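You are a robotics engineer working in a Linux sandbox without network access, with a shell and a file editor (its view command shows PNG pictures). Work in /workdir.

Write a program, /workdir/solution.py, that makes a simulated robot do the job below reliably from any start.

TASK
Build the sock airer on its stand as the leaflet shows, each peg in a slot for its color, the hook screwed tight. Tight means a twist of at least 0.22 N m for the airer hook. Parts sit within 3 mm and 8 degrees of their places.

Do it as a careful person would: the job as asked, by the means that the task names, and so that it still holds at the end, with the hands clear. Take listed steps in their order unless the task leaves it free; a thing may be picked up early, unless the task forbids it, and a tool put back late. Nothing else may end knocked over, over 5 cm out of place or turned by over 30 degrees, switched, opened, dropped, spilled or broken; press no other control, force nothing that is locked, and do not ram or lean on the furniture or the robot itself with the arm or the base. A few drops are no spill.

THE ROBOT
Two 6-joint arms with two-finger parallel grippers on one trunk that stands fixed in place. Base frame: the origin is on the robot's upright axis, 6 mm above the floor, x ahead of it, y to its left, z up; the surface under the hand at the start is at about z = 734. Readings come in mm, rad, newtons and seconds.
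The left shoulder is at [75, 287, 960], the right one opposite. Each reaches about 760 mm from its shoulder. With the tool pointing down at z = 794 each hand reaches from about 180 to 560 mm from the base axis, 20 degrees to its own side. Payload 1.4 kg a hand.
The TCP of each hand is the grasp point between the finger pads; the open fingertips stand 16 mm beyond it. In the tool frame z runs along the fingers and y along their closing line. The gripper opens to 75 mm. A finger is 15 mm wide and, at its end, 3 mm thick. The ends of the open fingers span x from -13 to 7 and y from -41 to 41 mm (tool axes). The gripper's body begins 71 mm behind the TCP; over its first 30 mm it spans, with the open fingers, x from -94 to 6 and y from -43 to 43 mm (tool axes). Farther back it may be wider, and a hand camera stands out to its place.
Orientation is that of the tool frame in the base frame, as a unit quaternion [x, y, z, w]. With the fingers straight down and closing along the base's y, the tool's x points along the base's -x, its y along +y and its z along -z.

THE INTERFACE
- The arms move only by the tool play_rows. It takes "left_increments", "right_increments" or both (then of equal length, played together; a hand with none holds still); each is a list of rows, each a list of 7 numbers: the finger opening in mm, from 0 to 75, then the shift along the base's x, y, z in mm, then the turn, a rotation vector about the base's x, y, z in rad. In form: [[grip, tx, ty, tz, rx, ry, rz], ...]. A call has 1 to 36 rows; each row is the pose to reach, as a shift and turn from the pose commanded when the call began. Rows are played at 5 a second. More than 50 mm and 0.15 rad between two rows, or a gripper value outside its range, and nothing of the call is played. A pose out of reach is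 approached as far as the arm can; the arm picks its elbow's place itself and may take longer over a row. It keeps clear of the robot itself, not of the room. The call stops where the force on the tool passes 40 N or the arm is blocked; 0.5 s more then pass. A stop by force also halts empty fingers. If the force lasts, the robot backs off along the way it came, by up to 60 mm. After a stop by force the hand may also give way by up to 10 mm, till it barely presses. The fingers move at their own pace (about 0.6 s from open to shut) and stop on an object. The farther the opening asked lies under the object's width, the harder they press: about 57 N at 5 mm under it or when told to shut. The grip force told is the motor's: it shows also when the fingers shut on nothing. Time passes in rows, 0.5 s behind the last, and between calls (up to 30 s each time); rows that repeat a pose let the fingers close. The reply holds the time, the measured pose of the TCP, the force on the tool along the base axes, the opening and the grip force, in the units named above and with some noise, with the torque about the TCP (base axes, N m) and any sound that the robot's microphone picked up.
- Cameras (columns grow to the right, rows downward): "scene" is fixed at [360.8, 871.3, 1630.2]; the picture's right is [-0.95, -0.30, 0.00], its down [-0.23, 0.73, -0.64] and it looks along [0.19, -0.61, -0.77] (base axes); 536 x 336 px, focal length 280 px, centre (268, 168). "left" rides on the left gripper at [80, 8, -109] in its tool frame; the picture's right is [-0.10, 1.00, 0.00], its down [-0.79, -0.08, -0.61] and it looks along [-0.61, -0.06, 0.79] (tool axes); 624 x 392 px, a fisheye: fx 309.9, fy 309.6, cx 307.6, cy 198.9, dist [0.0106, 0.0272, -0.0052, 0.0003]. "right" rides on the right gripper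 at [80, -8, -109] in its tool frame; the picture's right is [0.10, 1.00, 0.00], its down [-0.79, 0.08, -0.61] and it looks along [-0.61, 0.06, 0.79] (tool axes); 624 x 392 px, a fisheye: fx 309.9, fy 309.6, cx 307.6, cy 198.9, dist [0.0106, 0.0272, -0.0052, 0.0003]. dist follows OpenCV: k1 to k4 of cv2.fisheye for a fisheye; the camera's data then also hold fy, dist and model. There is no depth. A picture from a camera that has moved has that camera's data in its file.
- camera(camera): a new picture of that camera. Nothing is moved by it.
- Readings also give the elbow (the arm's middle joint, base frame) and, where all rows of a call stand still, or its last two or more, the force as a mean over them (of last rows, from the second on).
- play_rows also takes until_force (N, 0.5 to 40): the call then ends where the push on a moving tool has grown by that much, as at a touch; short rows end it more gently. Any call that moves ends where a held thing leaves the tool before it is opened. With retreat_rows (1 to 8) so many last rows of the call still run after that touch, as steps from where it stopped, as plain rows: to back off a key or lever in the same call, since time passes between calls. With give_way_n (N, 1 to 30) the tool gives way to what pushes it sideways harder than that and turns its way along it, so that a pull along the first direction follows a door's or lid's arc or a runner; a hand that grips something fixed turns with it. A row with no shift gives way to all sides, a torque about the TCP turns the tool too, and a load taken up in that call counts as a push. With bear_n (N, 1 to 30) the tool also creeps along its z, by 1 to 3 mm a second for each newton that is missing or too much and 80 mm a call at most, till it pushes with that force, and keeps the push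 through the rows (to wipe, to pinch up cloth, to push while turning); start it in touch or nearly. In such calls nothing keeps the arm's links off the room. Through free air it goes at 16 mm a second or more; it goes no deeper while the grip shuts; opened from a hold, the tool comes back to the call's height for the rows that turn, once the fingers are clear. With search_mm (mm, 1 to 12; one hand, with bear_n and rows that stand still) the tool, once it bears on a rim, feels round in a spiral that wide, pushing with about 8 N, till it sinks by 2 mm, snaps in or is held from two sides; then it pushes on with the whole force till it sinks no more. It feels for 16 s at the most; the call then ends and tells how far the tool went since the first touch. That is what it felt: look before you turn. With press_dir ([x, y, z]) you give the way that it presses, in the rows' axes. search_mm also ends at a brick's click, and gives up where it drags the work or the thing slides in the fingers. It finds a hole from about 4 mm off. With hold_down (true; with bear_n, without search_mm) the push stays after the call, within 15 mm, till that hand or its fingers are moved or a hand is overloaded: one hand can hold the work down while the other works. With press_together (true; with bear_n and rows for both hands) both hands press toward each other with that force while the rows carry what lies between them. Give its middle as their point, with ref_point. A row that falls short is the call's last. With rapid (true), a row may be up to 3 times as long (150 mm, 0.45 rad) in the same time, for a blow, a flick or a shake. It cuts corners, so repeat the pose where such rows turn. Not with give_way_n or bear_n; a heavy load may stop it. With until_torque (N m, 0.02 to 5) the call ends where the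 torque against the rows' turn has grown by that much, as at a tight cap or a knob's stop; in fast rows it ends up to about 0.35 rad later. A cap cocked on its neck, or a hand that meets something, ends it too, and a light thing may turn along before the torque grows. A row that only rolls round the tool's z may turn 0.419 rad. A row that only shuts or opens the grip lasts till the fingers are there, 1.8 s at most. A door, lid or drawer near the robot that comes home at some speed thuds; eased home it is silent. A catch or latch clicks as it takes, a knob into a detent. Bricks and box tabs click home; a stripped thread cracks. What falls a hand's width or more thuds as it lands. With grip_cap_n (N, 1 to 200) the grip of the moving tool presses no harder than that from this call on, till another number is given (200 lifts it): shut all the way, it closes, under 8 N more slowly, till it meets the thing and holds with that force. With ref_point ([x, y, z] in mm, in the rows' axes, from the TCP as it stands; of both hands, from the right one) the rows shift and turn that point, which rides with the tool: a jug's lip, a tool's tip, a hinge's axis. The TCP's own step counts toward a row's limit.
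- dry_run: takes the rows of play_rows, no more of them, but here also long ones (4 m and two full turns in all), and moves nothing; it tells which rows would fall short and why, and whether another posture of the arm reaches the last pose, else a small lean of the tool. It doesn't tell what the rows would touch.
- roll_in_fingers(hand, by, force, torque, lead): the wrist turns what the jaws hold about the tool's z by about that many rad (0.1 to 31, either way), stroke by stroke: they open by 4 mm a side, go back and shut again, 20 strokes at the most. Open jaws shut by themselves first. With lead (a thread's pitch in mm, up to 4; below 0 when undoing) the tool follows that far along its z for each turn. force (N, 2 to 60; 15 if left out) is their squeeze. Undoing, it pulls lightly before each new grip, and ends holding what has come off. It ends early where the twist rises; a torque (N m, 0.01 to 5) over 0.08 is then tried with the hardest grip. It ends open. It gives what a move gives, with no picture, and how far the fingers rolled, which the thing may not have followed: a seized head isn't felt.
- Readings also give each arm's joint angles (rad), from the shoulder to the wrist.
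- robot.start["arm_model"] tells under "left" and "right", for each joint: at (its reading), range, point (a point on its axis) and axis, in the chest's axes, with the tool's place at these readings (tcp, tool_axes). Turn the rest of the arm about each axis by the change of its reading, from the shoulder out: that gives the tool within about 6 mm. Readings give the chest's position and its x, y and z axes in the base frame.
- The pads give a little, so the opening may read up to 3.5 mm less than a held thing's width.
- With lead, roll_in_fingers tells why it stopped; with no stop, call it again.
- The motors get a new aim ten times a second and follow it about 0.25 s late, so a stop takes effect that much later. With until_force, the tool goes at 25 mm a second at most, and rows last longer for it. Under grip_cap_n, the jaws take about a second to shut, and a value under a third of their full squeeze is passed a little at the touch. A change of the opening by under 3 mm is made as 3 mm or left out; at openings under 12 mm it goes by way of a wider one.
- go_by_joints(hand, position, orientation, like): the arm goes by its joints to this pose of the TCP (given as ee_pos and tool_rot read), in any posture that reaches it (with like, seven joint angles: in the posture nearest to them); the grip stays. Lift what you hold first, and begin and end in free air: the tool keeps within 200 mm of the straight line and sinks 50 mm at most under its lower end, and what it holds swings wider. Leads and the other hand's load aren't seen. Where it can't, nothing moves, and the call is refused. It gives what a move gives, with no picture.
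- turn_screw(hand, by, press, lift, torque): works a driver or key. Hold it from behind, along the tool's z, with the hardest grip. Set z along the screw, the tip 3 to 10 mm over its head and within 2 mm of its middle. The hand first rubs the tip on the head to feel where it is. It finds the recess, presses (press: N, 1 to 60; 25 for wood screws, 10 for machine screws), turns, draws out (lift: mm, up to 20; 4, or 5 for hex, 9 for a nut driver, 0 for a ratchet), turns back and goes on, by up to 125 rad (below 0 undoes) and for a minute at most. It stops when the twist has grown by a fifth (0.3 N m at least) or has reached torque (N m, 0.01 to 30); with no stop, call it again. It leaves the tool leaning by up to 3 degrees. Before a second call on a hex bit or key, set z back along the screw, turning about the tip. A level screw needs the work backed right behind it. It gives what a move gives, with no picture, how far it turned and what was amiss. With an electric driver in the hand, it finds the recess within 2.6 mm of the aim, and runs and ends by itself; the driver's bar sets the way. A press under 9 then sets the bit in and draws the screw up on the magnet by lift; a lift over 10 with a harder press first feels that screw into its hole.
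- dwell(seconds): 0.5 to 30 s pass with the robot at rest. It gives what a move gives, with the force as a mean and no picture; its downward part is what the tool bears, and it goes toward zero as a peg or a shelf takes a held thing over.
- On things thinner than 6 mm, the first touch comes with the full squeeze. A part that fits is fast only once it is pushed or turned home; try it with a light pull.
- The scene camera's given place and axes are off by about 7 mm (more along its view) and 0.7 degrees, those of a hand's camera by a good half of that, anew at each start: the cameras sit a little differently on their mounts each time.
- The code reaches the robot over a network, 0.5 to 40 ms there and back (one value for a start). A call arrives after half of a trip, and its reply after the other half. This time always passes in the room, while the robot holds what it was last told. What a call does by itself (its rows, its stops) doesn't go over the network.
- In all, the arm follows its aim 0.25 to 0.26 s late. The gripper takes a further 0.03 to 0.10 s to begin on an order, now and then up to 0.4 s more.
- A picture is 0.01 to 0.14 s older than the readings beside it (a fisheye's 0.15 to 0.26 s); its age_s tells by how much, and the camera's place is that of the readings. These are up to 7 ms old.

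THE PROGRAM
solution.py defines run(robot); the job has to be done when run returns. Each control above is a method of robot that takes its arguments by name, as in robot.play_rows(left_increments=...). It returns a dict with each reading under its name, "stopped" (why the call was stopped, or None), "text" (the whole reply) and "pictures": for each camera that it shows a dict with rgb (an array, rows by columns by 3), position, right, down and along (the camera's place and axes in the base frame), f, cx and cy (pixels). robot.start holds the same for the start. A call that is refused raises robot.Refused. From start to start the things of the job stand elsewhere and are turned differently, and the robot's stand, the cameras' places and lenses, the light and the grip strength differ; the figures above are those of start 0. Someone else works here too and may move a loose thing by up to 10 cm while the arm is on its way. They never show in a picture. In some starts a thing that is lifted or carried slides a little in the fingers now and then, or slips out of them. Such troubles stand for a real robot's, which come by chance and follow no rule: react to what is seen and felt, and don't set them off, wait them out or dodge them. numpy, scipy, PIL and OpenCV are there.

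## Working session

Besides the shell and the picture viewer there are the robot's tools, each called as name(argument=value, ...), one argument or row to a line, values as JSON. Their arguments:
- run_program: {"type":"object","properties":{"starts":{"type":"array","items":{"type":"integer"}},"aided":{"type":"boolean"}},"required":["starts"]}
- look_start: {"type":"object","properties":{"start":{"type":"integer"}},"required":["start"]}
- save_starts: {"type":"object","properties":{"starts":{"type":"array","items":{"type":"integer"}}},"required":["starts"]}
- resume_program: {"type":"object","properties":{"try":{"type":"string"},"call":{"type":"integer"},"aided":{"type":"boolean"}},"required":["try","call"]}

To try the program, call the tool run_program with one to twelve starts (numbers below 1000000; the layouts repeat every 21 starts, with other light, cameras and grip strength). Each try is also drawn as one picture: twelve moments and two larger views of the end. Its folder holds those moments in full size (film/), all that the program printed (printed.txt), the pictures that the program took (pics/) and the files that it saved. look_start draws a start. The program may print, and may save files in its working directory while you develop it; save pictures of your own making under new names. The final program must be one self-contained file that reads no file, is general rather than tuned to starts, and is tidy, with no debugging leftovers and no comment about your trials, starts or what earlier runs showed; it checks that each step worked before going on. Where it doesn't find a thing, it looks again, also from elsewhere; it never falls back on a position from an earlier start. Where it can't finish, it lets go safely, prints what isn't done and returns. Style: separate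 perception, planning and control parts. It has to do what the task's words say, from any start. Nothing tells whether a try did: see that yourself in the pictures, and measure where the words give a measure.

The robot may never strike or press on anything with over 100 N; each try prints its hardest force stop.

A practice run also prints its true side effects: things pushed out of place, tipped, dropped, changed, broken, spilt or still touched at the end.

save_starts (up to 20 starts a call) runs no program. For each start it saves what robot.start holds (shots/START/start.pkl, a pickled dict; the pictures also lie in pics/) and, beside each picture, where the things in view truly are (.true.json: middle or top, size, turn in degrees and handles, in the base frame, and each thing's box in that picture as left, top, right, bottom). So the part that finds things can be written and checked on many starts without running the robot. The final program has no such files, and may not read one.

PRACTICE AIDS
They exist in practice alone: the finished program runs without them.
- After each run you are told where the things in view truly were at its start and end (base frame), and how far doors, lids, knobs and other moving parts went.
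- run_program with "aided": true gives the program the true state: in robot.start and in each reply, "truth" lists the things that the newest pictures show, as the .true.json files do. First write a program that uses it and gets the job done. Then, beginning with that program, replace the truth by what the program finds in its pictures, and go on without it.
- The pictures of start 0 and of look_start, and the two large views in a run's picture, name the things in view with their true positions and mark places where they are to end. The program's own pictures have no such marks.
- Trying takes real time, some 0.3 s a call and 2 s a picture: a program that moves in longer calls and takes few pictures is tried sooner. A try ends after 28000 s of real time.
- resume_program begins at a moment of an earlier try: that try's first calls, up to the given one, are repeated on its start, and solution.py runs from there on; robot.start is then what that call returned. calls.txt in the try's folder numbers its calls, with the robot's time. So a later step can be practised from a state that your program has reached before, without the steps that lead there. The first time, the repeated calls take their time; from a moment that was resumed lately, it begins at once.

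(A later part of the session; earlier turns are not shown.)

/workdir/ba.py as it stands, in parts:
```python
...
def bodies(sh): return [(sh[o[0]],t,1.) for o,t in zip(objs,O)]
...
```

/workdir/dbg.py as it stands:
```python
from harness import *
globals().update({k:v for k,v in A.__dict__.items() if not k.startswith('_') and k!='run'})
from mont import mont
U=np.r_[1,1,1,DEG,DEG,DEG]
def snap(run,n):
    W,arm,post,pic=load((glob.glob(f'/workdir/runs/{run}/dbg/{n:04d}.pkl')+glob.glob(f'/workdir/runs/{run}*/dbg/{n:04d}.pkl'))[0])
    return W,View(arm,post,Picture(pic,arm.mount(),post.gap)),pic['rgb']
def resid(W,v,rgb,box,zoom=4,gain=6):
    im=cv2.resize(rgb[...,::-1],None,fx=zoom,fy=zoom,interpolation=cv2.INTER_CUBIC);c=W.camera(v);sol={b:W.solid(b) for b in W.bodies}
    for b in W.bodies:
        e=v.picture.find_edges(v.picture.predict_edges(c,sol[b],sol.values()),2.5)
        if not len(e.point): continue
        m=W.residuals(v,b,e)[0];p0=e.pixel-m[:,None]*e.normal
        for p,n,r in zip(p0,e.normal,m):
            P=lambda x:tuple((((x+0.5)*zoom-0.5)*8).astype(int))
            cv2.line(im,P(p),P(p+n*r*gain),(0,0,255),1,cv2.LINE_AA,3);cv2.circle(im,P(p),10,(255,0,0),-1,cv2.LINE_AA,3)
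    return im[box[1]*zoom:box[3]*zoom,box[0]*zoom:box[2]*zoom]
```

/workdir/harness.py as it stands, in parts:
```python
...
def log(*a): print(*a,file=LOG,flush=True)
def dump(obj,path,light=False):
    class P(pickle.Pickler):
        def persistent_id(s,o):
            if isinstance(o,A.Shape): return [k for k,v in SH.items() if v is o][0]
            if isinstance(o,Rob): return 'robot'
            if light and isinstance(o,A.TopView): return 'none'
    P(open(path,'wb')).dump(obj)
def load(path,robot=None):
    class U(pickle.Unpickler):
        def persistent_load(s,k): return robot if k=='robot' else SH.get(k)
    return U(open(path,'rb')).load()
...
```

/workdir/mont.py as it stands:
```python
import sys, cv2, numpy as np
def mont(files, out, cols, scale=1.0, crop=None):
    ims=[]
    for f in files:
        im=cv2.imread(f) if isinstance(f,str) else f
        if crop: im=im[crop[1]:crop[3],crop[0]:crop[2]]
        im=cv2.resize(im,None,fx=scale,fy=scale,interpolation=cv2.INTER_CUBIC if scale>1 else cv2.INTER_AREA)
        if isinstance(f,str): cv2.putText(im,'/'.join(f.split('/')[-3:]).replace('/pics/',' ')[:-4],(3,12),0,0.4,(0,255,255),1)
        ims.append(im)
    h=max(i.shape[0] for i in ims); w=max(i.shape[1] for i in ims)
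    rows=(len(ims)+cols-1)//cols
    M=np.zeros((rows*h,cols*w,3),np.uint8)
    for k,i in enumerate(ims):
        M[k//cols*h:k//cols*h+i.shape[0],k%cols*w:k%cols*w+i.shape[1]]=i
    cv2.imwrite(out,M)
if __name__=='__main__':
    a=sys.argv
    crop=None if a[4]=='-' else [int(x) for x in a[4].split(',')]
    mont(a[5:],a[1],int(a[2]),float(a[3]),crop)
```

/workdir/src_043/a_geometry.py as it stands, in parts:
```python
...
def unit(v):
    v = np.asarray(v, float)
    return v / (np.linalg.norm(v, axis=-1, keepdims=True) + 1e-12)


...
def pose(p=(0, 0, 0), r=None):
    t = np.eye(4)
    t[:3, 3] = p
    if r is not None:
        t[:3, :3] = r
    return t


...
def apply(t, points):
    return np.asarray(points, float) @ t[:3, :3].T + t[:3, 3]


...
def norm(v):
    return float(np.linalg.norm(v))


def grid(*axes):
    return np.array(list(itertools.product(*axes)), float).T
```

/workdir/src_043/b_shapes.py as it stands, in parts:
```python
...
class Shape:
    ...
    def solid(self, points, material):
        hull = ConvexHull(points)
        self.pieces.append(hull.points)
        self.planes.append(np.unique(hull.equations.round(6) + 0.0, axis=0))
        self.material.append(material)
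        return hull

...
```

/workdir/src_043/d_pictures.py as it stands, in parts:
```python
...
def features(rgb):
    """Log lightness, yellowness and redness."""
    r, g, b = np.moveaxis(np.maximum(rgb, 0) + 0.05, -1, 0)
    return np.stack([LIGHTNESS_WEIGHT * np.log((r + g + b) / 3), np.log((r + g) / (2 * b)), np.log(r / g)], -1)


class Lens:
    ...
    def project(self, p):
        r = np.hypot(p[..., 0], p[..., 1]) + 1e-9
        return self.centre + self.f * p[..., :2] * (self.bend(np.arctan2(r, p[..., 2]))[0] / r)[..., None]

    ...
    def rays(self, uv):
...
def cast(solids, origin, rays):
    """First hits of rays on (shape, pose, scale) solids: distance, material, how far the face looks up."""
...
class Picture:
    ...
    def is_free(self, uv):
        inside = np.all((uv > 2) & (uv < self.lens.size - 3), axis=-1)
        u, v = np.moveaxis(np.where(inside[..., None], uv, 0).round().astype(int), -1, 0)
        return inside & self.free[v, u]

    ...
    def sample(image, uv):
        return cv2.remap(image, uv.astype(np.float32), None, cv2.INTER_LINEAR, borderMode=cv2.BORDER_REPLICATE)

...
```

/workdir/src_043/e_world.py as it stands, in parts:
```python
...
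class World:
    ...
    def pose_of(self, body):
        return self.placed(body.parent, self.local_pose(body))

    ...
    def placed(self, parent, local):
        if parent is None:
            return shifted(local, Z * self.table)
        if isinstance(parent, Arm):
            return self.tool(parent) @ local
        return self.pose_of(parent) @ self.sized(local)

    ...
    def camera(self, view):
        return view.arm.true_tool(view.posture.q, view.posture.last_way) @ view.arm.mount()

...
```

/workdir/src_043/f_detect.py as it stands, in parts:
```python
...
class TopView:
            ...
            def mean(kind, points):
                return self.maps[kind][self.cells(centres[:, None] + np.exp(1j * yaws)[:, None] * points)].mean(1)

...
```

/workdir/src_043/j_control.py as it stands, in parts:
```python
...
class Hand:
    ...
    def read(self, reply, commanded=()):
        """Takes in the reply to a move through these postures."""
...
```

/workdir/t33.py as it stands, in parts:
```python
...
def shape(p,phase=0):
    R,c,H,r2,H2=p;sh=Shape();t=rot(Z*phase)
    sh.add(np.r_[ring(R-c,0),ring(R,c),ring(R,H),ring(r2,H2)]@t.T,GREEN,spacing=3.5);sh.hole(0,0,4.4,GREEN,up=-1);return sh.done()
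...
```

```bash
cd /workdir && cat > t71.py <<'E'
"""dataset of frame pegs with true pride"""
from dbg import *
out=[]
for run in sys.argv[1:]:
    lines=open(f'runs/{run}/log.txt').read().split('\n');on=False;ns=[];last=None
    for l in lines:
        if 'hook screwed tight' in l and 'Done' in l: on=True
        if l.startswith('  look'): last=int(l.split()[1])
        if on and l.startswith('seat'): ns.append((last,'confirm'))
    looks=[int(l.split()[1]) for l in lines if l.startswith('  look')]
    if any('Done: every' in l for l in lines): ns+=[(n,'final') for n in looks[-6:]]
    for n,kind in ns:
        if run=='043_start9' and n>550: break
        W,arm,post,pic=load(f'runs/{run}/dbg/{n:04d}.pkl');T=pic['truth'];T=T.get('things',[]) if isinstance(T,dict) else T
        if not T: continue
        tool=W.tool(arm)
        for bi,b in enumerate(W.bodies):
            if b.name=='cross bar': slots=[(s*x,BAR_HEIGHT,c) for s in(-1,1) for x,c in((INNER_SLOT,YELLOW),(OUTER_SLOT,BLUE))]
            elif b.name=='spine': slots=[(s*END_SLOT,SPINE_HEIGHT,RED) for s in(-1,1)]
            else: continue
            for x,z,c in slots:
                p=W.placed(b,pose((x,0,z)))[:3,3]
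                if kind=='confirm' and norm(apply(tool,Z*12)[:2]-p[:2])>22: continue
                t=[t for t in T if 'hanging peg' in t['name'] and norm(np.array(t['centre'][:2])-p[:2])<20]
                sp=[t for t in T if 'spine' in t['name']]
                if not t: continue
                out.append(dict(run=run,n=n,kind=kind,bi=bi,slot=(x,0,z),colour=c,z=t[0]['centre'][2],tilt=t[0].get('tilt'),scale=W.scale))
for run in sys.argv[1:]:
    R=[o for o in out if o['run']==run]
    for red in (0,1):
        zs=[o['z'] for o in R if (o['colour']==RED)==red]
        for o in R:
            if (o['colour']==RED)==red: o['pride']=o['z']-np.mean([z for z in zs if z<min(zs)+1.5])
pickle.dump(out,open('prides.pkl','wb'))
print(len(out),[(o['run'][4:],o['n'],round(o['pride'],1),o['tilt']) for o in out if o['pride']>1.4])
E
python3 t71.py 043_start{1,7,13,17,20,9} | sed 's/np.float64//g'
cat > t72.py <<'E'
from dbg import *
D=pickle.load(open('prides.pkl','rb'));np.set_printoptions(precision=2)
seen=set()
for o in D:
    if o['colour']!=YELLOW or o['pride']>1 or (o['run'],o['kind']) in seen: continue
    W,v,rgb=snap(o['run'],o['n']);c=W.camera(v);b=W.bodies[o['bi']];t=W.placed(b,pose(o['slot']))
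    sol=[W.solid(x) for x in W.bodies if not(x.name=='peg' and norm(W.pose_of(x)[:2,3]-t[:2,3])<22)]+[(PEGS[YELLOW],t,W.scale)]
    uv=np.dstack(np.indices(rgb.shape[:2])[::-1]);rays=v.picture.lens.rays(uv)@c[:3,:3].T
    d,m,up=(x.reshape(rgb.shape[:2]) for x in cast(sol,c[:3,3],rays.reshape(-1,3)))
    s='';
    for name,mask in (('woodtop',(m==WOOD)&(up>.9)),('woodside',(m==WOOD)&(up<.5)),('ytop',(m==YELLOW)&(up>.9)),('yside',(m==YELLOW)&(up<.5))):
        mask=cv2.erode((mask&v.picture.free&(d<300)).astype(np.uint8),np.ones((5,5),np.uint8))>0
        s+=' %s %s'%(name,np.median(v.picture.features[mask],0)) if mask.sum()>10 else ' -'
    seen.add((o['run'],o['kind']));print(o['run'][9:],v.arm.side[0],s)
E
python3 t72.py
```

```text
403 [('start7', 497, (3.4), 5), ('start7', 560, (3.4), 5), ('start7', 1062, (3.4), 5), ('start7', 1064, (3.4), 5), ('start7', 1066, (3.4), 5), ('start7', 1068, (3.4), 5), ('start7', 1070, (3.4), 5), ('start7', 1073, (3.4), 5), ('start13', 631, (35.0), 1), ('start13', 901, (27.0), 3), ('start13', 991, (13.0), 5), ('start13', 1023, (29.0), 5), ('start13', 1077, (23.0), 3), ('start17', 527, (6.0), 5)]
1 l  woodtop [-0.05  0.33  0.1 ] woodside [-0.28  0.47  0.17] ytop [-0.01  0.67  0.06] yside [-0.21  0.83  0.14]
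1 l  woodtop [-0.08  0.34  0.11] woodside [-0.18  0.43  0.15] ytop [0.02 0.54 0.05] yside [-0.2   0.83  0.13]
7 l  woodtop [-0.05  0.32  0.1 ] woodside [-0.24  0.45  0.16] ytop [-0.04  0.63  0.04] yside [-0.26  0.86  0.12]
7 l  woodtop [-0.04  0.32  0.11] woodside [-0.17  0.44  0.16] ytop [0.04 0.53 0.04] yside [-0.17  0.74  0.1 ]
13 l  woodtop [-0.11  0.36  0.14] woodside [-0.3   0.49  0.21] ytop [-0.13  0.62  0.13] yside [-0.35  0.95  0.23]
13 l  woodtop [-0.12  0.36  0.15] - ytop [-0.08  0.63  0.12] yside [-0.3   0.98  0.22]
17 l  woodtop [-0.14  0.38  0.11] woodside [-0.31  0.46  0.16] ytop [-0.1   0.67  0.09] yside [-0.37  0.97  0.21]
17 r  woodtop [-0.21  0.38  0.12] woodside [-0.34  0.45  0.16] ytop [-0.1   0.58  0.07] yside [-0.36  0.84  0.17]
20 l  woodtop [-0.12  0.32  0.11] woodside [-0.26  0.35  0.16] ytop [-0.18  0.31  0.08] yside [-0.35  0.81  0.19]
20 l  woodtop [-0.17  0.33  0.13] woodside [-0.28  0.34  0.15] ytop [-0.09  0.52  0.09] yside [-0.34  0.59  0.19]
9 l  woodtop [-0.09  0.3   0.11] woodside [-0.33  0.4   0.17] ytop [-0.22  0.12  0.08] yside [-0.22  0.2   0.1 ]
```

```bash
cd /workdir && cat > t73.py <<'E'
from dbg import *
D=pickle.load(open('prides.pkl','rb'))
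TINTS = {YELLOW: (0, 1, -2.2, 0.24), BLUE: (0, -0.5, -0.3, 0.12), RED: (0, 0, 0.4, 0.19)}
def agreement(picture,camera,solids,shape,places,scale):
    colour=shape.material[0]
    outline=picture.lens.project(apply(inv(camera),np.vstack([apply(t,scale*shape.pieces[0]) for t in places])))
    lo,hi=outline.min(0),outline.max(0);step=max(1,(hi-lo).prod()/2500)**.5
    uv=grid(np.arange(lo[0],hi[0],step),np.arange(lo[1],hi[1],step)).T
    uv=uv[picture.is_free(uv)]
    if not len(uv): return np.zeros(len(places)),0
    rays=picture.lens.rays(uv)@camera[:3,:3].T
    depth,material,_=cast(solids,camera[:3,3],rays)
    tint=picture.sample(picture.features,uv[None])[0]@TINTS[colour][:3]-TINTS[colour][3]
    votes=np.clip(tint/0.12,-1,1)*(material!=colour)
    return np.array([votes@(cast([(shape,t,scale)],camera[:3,3],rays)[0]<depth) for t in places])*step**2,1
out=[];cache={}
hs=np.r_[-4:8:1.0,8:50:3]
for o in D:
    key=o['run'],o['n']
    if key not in cache:
        W,v,rgb=snap(*key)
        tool=W.tool(v.arm)
        W.fit(v,[x for x in W.bodies if not (x.name=='peg' and (o['kind']=='final' or norm(W.pose_of(x)[:2,3]-tool[:2,3])<30))]);cache={key:(W,v,rgb)}
    W,v,rgb=cache[key];c=W.camera(v);b=W.bodies[o['bi']];t=W.placed(b,pose(o['slot']))
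    sol=[W.solid(x) for x in W.bodies if not(x.name=='peg' and norm(W.pose_of(x)[:2,3]-t[:2,3])<22)]
    s,ok=agreement(v.picture,c,sol,PEGS[o['colour']],[t@pose(Z*h) for h in hs],W.scale)
    o['s']=s;o['elev']=np.degrees(np.arcsin(unit(c[:3,3]-t[:3,3])[2]));o['dist']=norm(c[:3,3]-t[:3,3])
pickle.dump((D,hs),open('prides2.pkl','wb'))
E
time python3 t73.py; cat > t74.py <<'E'
import pickle,numpy as np
D,hs=pickle.load(open('prides2.pkl','rb'))
def peak(s):
    k=int(np.argmax(s));k=min(max(k,1),len(s)-2);p=np.polyfit(hs[k-1:k+2],s[k-1:k+2],2);return -p[1]/2/p[0] if p[0]<0 else hs[k]
for run in dict.fromkeys(o['run'] for o in D):
    print(run,'confirm',' '.join('%s%.1f%s'%('YBR'[o['colour']-5],peak(o['s']),'(%.1f)'%o['pride'] if o['pride']>1.4 else '') for o in D if o['run']==run and o['kind']=='confirm'))
    F={}
    for o in D:
        if o['run']==run and o['kind']=='final': F.setdefault((o['bi'],o['slot']),[]).append(o)
    print('   final',' '.join('%s%.1f%s'%('YBR'[L[0]['colour']-5],peak(sum(o['s'] for o in L)),'(%.1f)'%L[0]['pride'] if L[0]['pride']>1.4 else '') for L in F.values()))
E
python3 t74.py
```

```text
043_start1 confirm Y-1.0 Y1.3 Y1.0 Y26.3 Y-0.9 Y1.3 B-0.8 B0.9 B-0.0 B-3.7 R1.7 R-1.4
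   final R-2.1 R-1.8 Y-1.0 B-1.2 Y0.6 B-1.5 Y-0.7 B1.5 Y-0.8 Y1.2 Y-0.6
043_start7 confirm Y2.4(3.4) Y-1.0 Y3.9(3.4) Y0.6 B-3.0 Y1.6 Y-1.0 B0.9 B-0.9 B-1.3 B-1.1 B1.1 R-1.2 R-3.0
   final R-3.5 R-3.3 Y-0.8 Y-1.6 B1.5 Y-1.0 B2.6 Y-1.0 Y0.8 Y2.5(3.4) B1.2
043_start13 confirm B-3.0 Y34.4(35.0) Y-1.7 B-13.5 Y-1.2 Y29.0 Y-1.7 Y-1.1 B26.9(27.0) B-3.0 B-1.2 B11.6(13.0) B28.7(29.0) B-0.8 B22.7(23.0) B-0.9 B-2.0 R-2.0 R0.0
   final R-2.0 R0.9 Y-2.5 B0.9 Y-2.2 Y-2.1 B-1.1 Y-2.2 B-1.3 Y-1.7 Y-3.5
043_start17 confirm Y3.4(6.0) Y0.8 Y0.6 Y-0.7 Y-0.5 Y-0.7 Y43.8 Y1.7 Y0.8 B-1.1 B-1.2 B-0.9 B-0.7 R-2.7 R1.0
   final R-3.4 Y-2.4 B-2.0 Y-1.8 B1.6 Y-2.6 Y-2.6 B-2.0 Y-1.9 B1.7 Y-2.2 R-3.5
043_start20 confirm Y-5.6 Y-0.7 Y-0.5 Y32.4 Y-2.4 Y0.7 B0.8 B1.0 B-1.4 B-2.0 R2.0 R1.1
   final R-2.3 R-2.9 Y-2.1 B1.3 Y-2.4 Y-2.2 Y-1.5 B-1.4 Y-2.3 Y0.9 B-1.3 B-1.3
043_start9 confirm Y-3.0
   final 
real	0m37.303s
user	0m36.857s
sys	0m0.278s
```

```bash
cd /workdir && sed -n '5,212p' src/c_arm.py | grep -v "^$"
```

```text
HANDS = ('left', 'right')
MOVING_JOINTS = [0, 1, 3, 4, 5, 6]
ELBOW_MIN = 0.2
STIFFNESS = np.array([80.0, 80.0, 80.0, 10.0, 10.0, 10.0])  # N m per rad that the command leads by
FRICTION_LEAD = np.array([3.5, 10.0, 8.0, 6.0, 6.0, 3.5]) * 1e-3
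# The error terms of one arm, and how large each may be before anything has been seen. The offsets turn the tool
# more than they shift it: the joints make up for them, but for SHIFT and TRIM and by MOST_TRIM at the most.
# DRIFT is what the other terms leave unexplained.
BASE, OFFSET, SAG, PLAY, BACKLASH, MOUNT, DRIFT, TRIM, SHIFT = (slice(a, a + 6) for a in range(0, 54, 6))
ERROR_SIGMA = np.r_[[1.5, 1.5, 1.5], np.array([0.5, 1.0, 1.0]) * DEG,
                    np.array([0.7, 0.7, 0.7, 3.5, 2.5, 2.5]) * DEG,
                    np.array([0, 0.08, 0.15, 0.4, 0.4, 0.3]) * DEG,
                    np.array([0, 0, 0, 0.1, 0.12, 0.08]) * DEG,
                    np.array([0.15, 0.04, 0.04, 0.04, 0.05, 0.05]) * DEG,
                    [3.5, 3.5, 3.5], np.array([0.4, 0.4, 0.4]) * DEG,
                    [0.8, 0.8, 0.8], np.array([0.13, 0.13, 0.13]) * DEG,
                    np.full(6, 0.6 * DEG), [4.5, 4.5, 4]]
MOST_TRIM = 0.15
# The robot's own bulk: the middle and half size of the trunk's slab, and balls about the wrist's joints and, in the tool frame, the left hand.
SLAB = np.array([(0, 0, 827), (151, 421, 25)])
BASE_RADIUS, UPPER_ARM_RADIUS, WRIST_RADII = 37.0, 33.0, (58.0, 47.0)
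HAND_BULK = np.array([(-27, 0, -80, 53), (85, 8, -122, 30), (-68, 46, -59, 35), (-68, -46, -59, 35),
                      (-10, 45, -55, 37), (-10, -45, -55, 37), (-2, 37, 3, 25), (-2, -37, 3, 25)])
def turns(axis, angles):
    """Rotation matrices about one of the coordinate axes."""
    r = np.zeros(np.shape(angles) + (3, 3))
    i, j = (axis + 1) % 3, (axis + 2) % 3
    r[..., axis, axis] = 1
    r[..., i, i] = r[..., j, j] = np.cos(angles)
    r[..., j, i] = np.sin(angles)
    r[..., i, j] = -r[..., j, i]
    return r
class Arm:
    """A swivel, three pitch joints in one plane, a wrist yaw and a roll. The right arm mirrors the left.
    Places in the arm's plane are complex numbers: reach + 1j * height.
    """
    def __init__(self, start, side):
        model = start['arm_model'][side]
        self.side = side
        self.sign = 1 if side == 'left' else -1
        mirror = np.array([1, self.sign, 1])
        self.mirror = np.outer(np.r_[mirror, 1], np.r_[mirror, 1])
        at, axes, points, limits = (np.array(model[k])[MOVING_JOINTS] for k in ('at', 'axis', 'point', 'range'))
        points = points + start['chest position']
        self.low, self.high = limits.T.copy()
        self.low[2] = ELBOW_MIN
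        wrist = points[4] + axes[4] * ((points[5] - points[4]) @ axes[4])
        self.to_wrist = np.array(model['tool_axes']) @ (wrist - model['tcp'] - start['chest position']) * mirror
        self.foot = points[0] * (1, 1, 0)
        radial = np.array([math.cos(at[0]), -self.sign * math.sin(at[0]), 0])
        chain = np.array([complex((p - self.foot) @ radial, p[2]) for p in (*points[1:4], wrist)])
        self.shoulder = chain[0]
        self.links = np.diff(chain) * np.exp(1j * np.cumsum(at[1:4]))
        self.errors = np.zeros(len(ERROR_SIGMA))
        self.camera_mount = None
        self.levers = 1000 * self.jacobian(self.ik(pose(self.foot + (380, 0, 830), DOWN)))[:3].T
    def chain(self, q):
        """Shoulder, elbow, fore wrist and wrist in the base frame."""
        links = self.links * np.exp(-1j * np.cumsum(q[..., 1:4], -1))
        places = self.shoulder + np.cumsum(np.concatenate([0 * links[..., :1], links], -1), -1)
        swivel = -self.sign * q[..., :1]
        return self.foot + np.stack([places.real * np.cos(swivel), places.real * np.sin(swivel), places.imag], -1)
    def fk(self, q):
        q = np.asarray(q, float)
        t = np.zeros(q.shape[:-1] + (4, 4))
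        t[..., :3, :3] = (turns(2, -q[..., 0]) @ turns(1, q[..., 1:4].sum(-1) - math.pi)
                          @ turns(0, q[..., 4] - math.pi / 2) @ turns(2, q[..., 5]) @ DOWN)
        t[..., :3, 3] = self.chain(q)[..., 3, :] * (1, self.sign, 1) - t[..., :3, :3] @ self.to_wrist
        t[..., 3, 3] = 1
        return t * self.mirror
    def ik(self, t):
        """Joint angles for tool poses. Beyond reach the elbow's angle falls under its limit."""
        t = t * self.mirror
        r = t[..., :3, :3]
        wrist = t[..., :3, 3] + r @ self.to_wrist - self.foot * (1, self.sign, 1)
        swivel = np.arctan2(wrist[..., 1], wrist[..., 0])
        r = turns(2, -swivel) @ r
        pitch = math.pi - np.arctan2(r[..., 0, 2], -r[..., 2, 2])
        lean = np.arcsin(np.clip(r[..., 1, 2], -1, 1))
        r = turns(0, -lean) @ turns(1, math.pi - pitch) @ r @ DOWN
        span = np.hypot(wrist[..., 0], wrist[..., 1]) + 1j * wrist[..., 2] - self.shoulder - self.links[2] * np.exp(-1j * pitch)
        a, b = np.abs(self.links[:2])
        cosine = (np.abs(span) ** 2 - a * a - b * b) / (2 * a * b)
        elbow = np.arccos(np.clip(cosine, -1, 1)) + np.angle(self.links[1] / self.links[0]) - np.maximum(cosine - 1, 0)
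        shoulder = np.angle((self.links[0] + self.links[1] * np.exp(-1j * elbow)) / span)
        return np.stack([-swivel, shoulder, elbow, pitch - shoulder - elbow, lean + math.pi / 2,
                         np.arctan2(r[..., 1, 0], r[..., 0, 0])], -1)
    def jacobian(self, q):
        """The tool's shift in m and turn in rad for each rad of each joint."""
        t = self.fk(q + np.r_[np.zeros((1, 6)), 1e-5 * np.eye(6)])
        spin = t[1:, :3, :3] @ t[0, :3, :3].T
        return np.c_[(t[1:, :3, 3] - t[0, :3, 3]) / 1000, spin[:, 2, 1], spin[:, 0, 2], spin[:, 1, 0]].T * 1e5
    def lead_for(self, q, force, twist=0.0):
        """By how much the command has to lead for the tool to exert a force, and a twist about the upright."""
        return self.jacobian(q).T @ np.r_[force, 0, 0, twist] / STIFFNESS
    def loads(self, q):
        """Roughly what gravity loads each joint with, in N m."""
        shoulder, elbow, fore, wrist = np.moveaxis(self.chain(q), -2, 0)
        t = self.fk(q)
        hand = t[..., :3, 3] + t[..., :3, :3] @ (-35, 0, -90)
        frame = turns(2, -self.sign * q[..., 0])
        yaw_axis = self.sign * (frame @ turns(1, q[..., 1:4].sum(-1) - math.pi))[..., 0]
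        def moment(axis, point, masses):
            lever = sum(mass * (place - point) for mass, place in masses)
            return 9.81e-3 * (lever[..., 0] * axis[..., 1] - lever[..., 1] * axis[..., 0])
        masses = [(1.4, (shoulder + elbow) / 2), (1.0, (elbow + fore) / 2), (0.4, fore), (0.4, wrist), (0.8, hand)]
        return np.stack([0 * q[..., 0], moment(frame[..., 1], shoulder, masses), moment(frame[..., 1], elbow, masses[1:]),
                         moment(frame[..., 1], fore, masses[3:]), moment(yaw_axis, wrist, masses[4:]),
                         moment(-self.sign * t[..., :3, 2], wrist, masses[4:])], -1)
    def joint_errors(self, q, last_way, errors):
        t, loads = self.fk(q), self.loads(q)
        shift = errors[..., SHIFT] - errors[..., OFFSET] @ self.levers
        trim = errors[..., TRIM] + 1000 * (self.ik(shifted(t, shift / 1000)) - self.ik(t))
        trim /= np.maximum(1, np.abs(trim).max(-1, keepdims=True) / MOST_TRIM)
        return (trim + errors[..., OFFSET] + errors[..., SAG] * loads + errors[..., PLAY] * np.tanh(loads / 0.05)
                - errors[..., BACKLASH] * last_way)
    def base_error(self, errors):
        centre = self.foot + Z * self.shoulder.imag
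        return nudged(pose(centre), errors[..., BASE]) @ pose(-centre)
    def true_tool(self, q, last_way=0, errors=None):
        """Where the tool truly is when the joints read q."""
        errors = self.errors if errors is None else errors
        q = np.asarray(q, float)
        return nudged(self.base_error(errors) @ self.fk(q + self.joint_errors(q, last_way, errors)), errors[..., DRIFT])
    def readings_for(self, t, rounds=3):
        """What the joints read when the tool truly is at t."""
        true = self.ik(inv(self.base_error(self.errors)) @ nudged(t, -self.errors[DRIFT]))
        q = true - self.errors[OFFSET]
        near = self.slack(q) > -0.25
        for _ in range(rounds):
            q[near] = true[near] - self.joint_errors(np.clip(q[near], self.low, self.high), 0, self.errors)
        return q
    def slack(self, q):
        """How far the joints stay inside their ranges."""
        return np.minimum(q - self.low, self.high - q).min(-1)
    def self_room(self, q):
        """How far wrist and hand keep from the trunk, the arm's base and the upper arm."""
        t, chain = self.fk(q), self.chain(q)
        hand = (HAND_BULK[:, :3] * (1, self.sign, 1)) @ np.swapaxes(t[..., :3, :3], -1, -2) + t[..., None, :3, 3]
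        points, shoulder = np.concatenate([chain[..., 2:, :], hand], -2), chain[..., :1, :]
        def from_limb(limb):
            along = np.clip(((points - shoulder) * limb).sum(-1, keepdims=True) / (limb * limb).sum(-1, keepdims=True), 0, 1)
            return np.linalg.norm(points - shoulder - along * limb, axis=-1)
        room = np.min([np.linalg.norm(np.maximum(np.abs(points - SLAB[0]) - SLAB[1], 0), axis=-1),
                       from_limb(-80 * Z) - BASE_RADIUS, from_limb(chain[..., 1:2, :] - shoulder) - UPPER_ARM_RADIUS], 0)
        return (room - np.r_[WRIST_RADII, HAND_BULK[:, 3]]).min(-1)
    def mount(self, errors=None):
        """The camera's pose in the tool frame."""
        return nudged(self.camera_mount, (self.errors if errors is None else errors)[..., MOUNT])
    def joints_from(self, reply):
        """The joint readings, sharpened by the reading of the TCP."""
        q = np.array(reply[self.side + '_joint angles'])[MOVING_JOINTS]
        jacobian = 1000 * self.jacobian(q)[:3]
        miss = reply[self.side + '_ee_pos'] - self.fk(q)[:3, 3]
        return q + jacobian.T @ np.linalg.solve(jacobian @ jacobian.T + 1e5 * np.eye(3), miss)
# The gripper in the tool frame. A finger's outline as the camera sees it: x, y beyond the pad, z.
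FINGER_OUTLINE = np.array([(-84, 3.5, -66), (-33, 0.7, -18), (-6, 0, 14), (5.5, 0, 15.3), (6.8, 2.4, 13.5),
                           (7.3, 6.6, -14), (7, 22, -50), (7, 25.5, -66)])
FULL_GAP = 75.0
def finger_outline(side, gap, steps=6):
    along = np.linspace(0, len(FINGER_OUTLINE) - 1, steps * (len(FINGER_OUTLINE) - 1) + 1)
    points = np.stack([np.interp(along, range(len(FINGER_OUTLINE)), column) for column in FINGER_OUTLINE.T], 1)
    return (points + Y * gap / 2) * (1, side, 1)
@functools.lru_cache(64)
def gripper_balls(gap, sign=0):
    """Balls (x, y, z, radius) that stand for the gripper's fingers and body, and for the camera of the arm with this sign."""
    balls = []
    for z in (14, 10, 5, 0, -6, -13, -21, -30, -40, -52, -66):
        front, back = np.interp(z, (-66, -18, 14), (-82, -31, -4.5)), np.interp(z, (-66, 0, 14), (0, 5, 4))
        radius = np.interp(z, (-66, -50, -14, 14), (14, 12, 3.8, 1.5))
        for x in np.linspace(front, back, 2 + int((back - front) / (radius + 3))):
            balls += [(x, side * (gap / 2 + radius), z, radius) for side in (-1, 1)]
    balls += [(x, y, -84, 16) for x in (-82, -63, -44, -25, -6) for y in (-36, -18, 0, 18, 36)]
    balls += [(-44, 0, -122, 40), (-44, 0, -170, 42), (86, 9 * sign, -117, 21)]
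    balls += [(x, sign * (x + 44) / 14, -120, 7) for x in range(0, 65, 9)]
    return np.array(balls)
```

```bash
cd /workdir && cat ed.py dry.sh t46.py; grep -v "^$" src/a_geometry.py | sed -n '18,99p'; sed -n '/^class Space/,/^def joint_line/p' src/g_space.py | grep -v "^$" | head -60
```

```text
def sub(f,a,b):
    f='/workdir/src/'+[n for n in __import__('os').listdir('/workdir/src') if n.startswith(f+'_')][0] if len(f)==1 else f
    s=open(f).read();assert s.count(a)==1,(f,a,s.count(a));open(f,'w').write(s.replace(a,b))
def cut(f,a,b,new):
    f='/workdir/src/'+[n for n in __import__('os').listdir('/workdir/src') if n.startswith(f+'_')][0] if len(f)==1 else f
    s=open(f).read();assert s.count(a)==1,(f,a,s.count(a));i=s.index(a);j=s.index(b,i) if b else len(s);open(f,'w').write(s[:i]+new+s[j:])
#!/bin/bash
(timeout 550 python3 t46.py 0 1 2 3 4 5 6 7 8 9 10 > v/a.txt 2>&1 & timeout 550 python3 t46.py 11 12 13 14 15 16 17 18 19 20 > v/b.txt 2>&1; wait); cat v/a.txt v/b.txt | sed 's/pe\([0-9]\)/\1/g' | cut -c1-${1:-330}
"""offline dry run of the plans, with teleporting hands"""
from t20 import *
import sys,traceback
class Dry(Builder):
    def take(s,h,leg):
        b=leg.source.body;s.world.postures[h.arm]=Posture(h.arm.readings_for(shifted(leg.source.place,Z*leg.source.lift)@leg.grasp),np.zeros(6),leg.width)
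        s.world.attach(b,h.arm,inv(leg.grasp),np.zeros(6));h.held,h.held_width,h.planned=b,leg.width,leg.grasp;b.local=nudged(np.eye(4),s.rng.normal(size=6)*(1.5,0,1.5,0,.03,0)*(b in s.pegs))@b.local;h.grip=leg.width
        s.out.append(h.side[0]+b.name[:2]+'%d'%(np.degrees(np.arccos(-(leg.source.place@leg.grasp)[2,2]))+.5)+('x' if b in s.pegs and leg.width>19*s.world.scale else ''))
    def put(s,h,g):
        if not find_way(h.arm,h.q,h.arm.readings_for(shifted(g.place,Z*g.lift)@inv(h.held.local)),s.space(),s.balls(h)): s.out[-1]+='NOWAY'
    def let_go(s,h,g):
        b,h.held=h.held,None
        s.out[-1]+='_' if g.parent is None else 'R' if g.parent is s.rack else 'T%d'%(g.turn/DEG) if g.turn else '^%.1f'%g.cost if g.cost else ''
        s.world.attach(b,g.parent,settled(b.shape,s.world.scale,g.local) if g.parent is None else g.local,SEATED)
    def drag(s,b,way):
        p=plan_touch(list(s.hands),s.space(),top_points(*s.world.solid(b)),way);s.out.append('DRAG%s(%d,%d)%s'%(b.name[:2],*way[:2],p[0].side[0] if p else 'NO'))
        if p: b.local=shifted(b.local,way)
        return bool(p)
    def stroke(s,h,g,w,lo,hi):
        s.out.append('screw %s%d/%d'%(h.side[0],np.degrees(np.arccos(-g[2,2])),(hi-lo)/DEG));s.hook.local=HOOK_SEAT@flat_pose((0,0,0),s.yaw);h.rise=lambda *a:None;return True
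    def press_home(s,peg):
        p=plan_touch(list(s.hands),s.space([peg]),[apply(s.world.pose_of(peg),Z*CAP[2]*s.world.scale)],-Z*s.pride(peg));s.out[-1]+='P%s%d'%(p[0].side[0],np.degrees(np.arccos(-p[1][2,2]))) if p else 'NOPRESS'
        peg.local=s.slot_of(peg)
    def open_slots(s): return 0
    def confirm(s,*a): pass
if __name__=='__main__':
  if len(sys.argv)!=2: A.note=lambda *a:None
  for k in map(int,sys.argv[1:] or range(21)):
    J,W=layout(k,Dry);table(J);J.out=[];J.rng=np.random.default_rng(k);J.yaw=k;t=time.time()
    for name,step in J.steps()[1:]:
        try: step();J.out.append('|')
        except Stuck as e: J.out.append('STUCK %s'%e)
    print(k,'%.0fs'%(time.time()-t),*J.out,flush=True)
def unit(v):
    v = np.asarray(v, float)
    return v / (np.linalg.norm(v, axis=-1, keepdims=True) + 1e-12)
def skew(v):
    return np.array([[0, -v[2], v[1]], [v[2], 0, -v[0]], [-v[1], v[0], 0]])
def rot(w):
    """Rotation matrix of a rotation vector."""
    angle = math.sqrt(w[0] * w[0] + w[1] * w[1] + w[2] * w[2])
    if angle < 1e-9:
        return np.eye(3)
    k = skew(w) / angle
    return np.eye(3) + math.sin(angle) * k + (1 - math.cos(angle)) * (k @ k)
def rotvec(r):
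    return Rotation.from_matrix(r).as_rotvec()
def pose(p=(0, 0, 0), r=None):
    t = np.eye(4)
    t[:3, 3] = p
    if r is not None:
        t[:3, :3] = r
    return t
def poses(positions, rotations):
    t = np.zeros(np.broadcast_shapes(np.shape(positions)[:-1], np.shape(rotations)[:-2]) + (4, 4))
    t[..., :3, 3], t[..., :3, :3], t[..., 3, 3] = positions, rotations, 1
    return t
def flat_pose(p, yaw):
    return pose(p, rot(Z * yaw))
def inv(t):
    return pose(-t[:3, :3].T @ t[:3, 3], t[:3, :3].T)
def apply(t, points):
    return np.asarray(points, float) @ t[:3, :3].T + t[:3, 3]
def shifted(t, d):
    return poses(t[..., :3, 3] + d, t[..., :3, :3])
def nudged(t, d):
    """The pose shifted by d[:3] and turned by d[3:] about its own origin, in world axes."""
    turn = rot(d[3:]) if d.ndim == 1 else Rotation.from_rotvec(d[:, 3:]).as_matrix()
    return poses(t[..., :3, 3] + d[..., :3], turn @ t[..., :3, :3])
def difference(a, b):
    """The nudge that takes pose b to pose a."""
    return np.r_[a[:3, 3] - b[:3, 3], rotvec(a[:3, :3] @ b[:3, :3].T)]
def yaw_of(t):
    return math.atan2(t[1, 0], t[0, 0])
def wrap(angle, period=2 * math.pi):
    return (angle + period / 2) % period - period / 2
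def norm(v):
    return float(np.linalg.norm(v))
def grid(*axes):
    return np.array(list(itertools.product(*axes)), float).T
class Space:
    """The table and boxes on it. Solids are (shape, pose, scale); mishaps are tool poses at which a step went wrong."""
    def __init__(self, floor, solids, fixtures=(TRUNK,), mishaps=()):
        boxes = [*fixtures] + [(t @ pose(scale * (lo + hi) / 2), scale * (hi - lo) / 2)
                               for shape, t, scale in solids for lo, hi in shape.bounds]
        self.floor, self.mishaps = floor, mishaps
        self.frames, self.halves = np.array([inv(t) for t, _ in boxes]), np.array([half for _, half in boxes])
    def risk(self, tools):
        """How many mishaps there have been near each tool pose."""
        return sum((np.linalg.norm((tools - t)[..., :3, 3], axis=-1) < 45) & ((tools * t)[..., :3, :3].sum((-1, -2)) > 2.88) for t in self.mishaps)
    def box_distances(self, points, near=slice(None)):
        frames = self.frames[near]
        local = (points @ frames[:, :3, :3].reshape(-1, 3).T).reshape(len(points), -1, 3) + frames[:, :3, 3]
        beyond = np.abs(local) - self.halves[near]
        return np.sqrt((np.maximum(beyond, 0) ** 2).sum(2)) + np.minimum(beyond.max(2), 0)
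    def clearance(self, t, balls, floor=True):
        """The least distance of balls that ride with each pose from anything, up to FAR."""
        middle = (balls[:, :3].min(0) + balls[:, :3].max(0)) / 2
        size = (np.linalg.norm(balls[:, :3] - middle, axis=1) + balls[:, 3]).max()
        result = []
        for one in np.reshape(t, (-1, 4, 4)):
            points = apply(one, balls[:, :3])
            lowest = (points[:, 2] - balls[:, 3]).min()
            least = min(FAR, lowest - self.floor if floor else FAR)
            near = self.box_distances(apply(one, middle[None]))[0] < size + FAR
            if near.any():
                least = min(least, (self.box_distances(points, near).min(1) - balls[:, 3]).min())
            result.append(least)
        return np.reshape(result, np.shape(t)[:-2])
def joint_line(arm, waypoints, length=32.0, turn=0.11):
```

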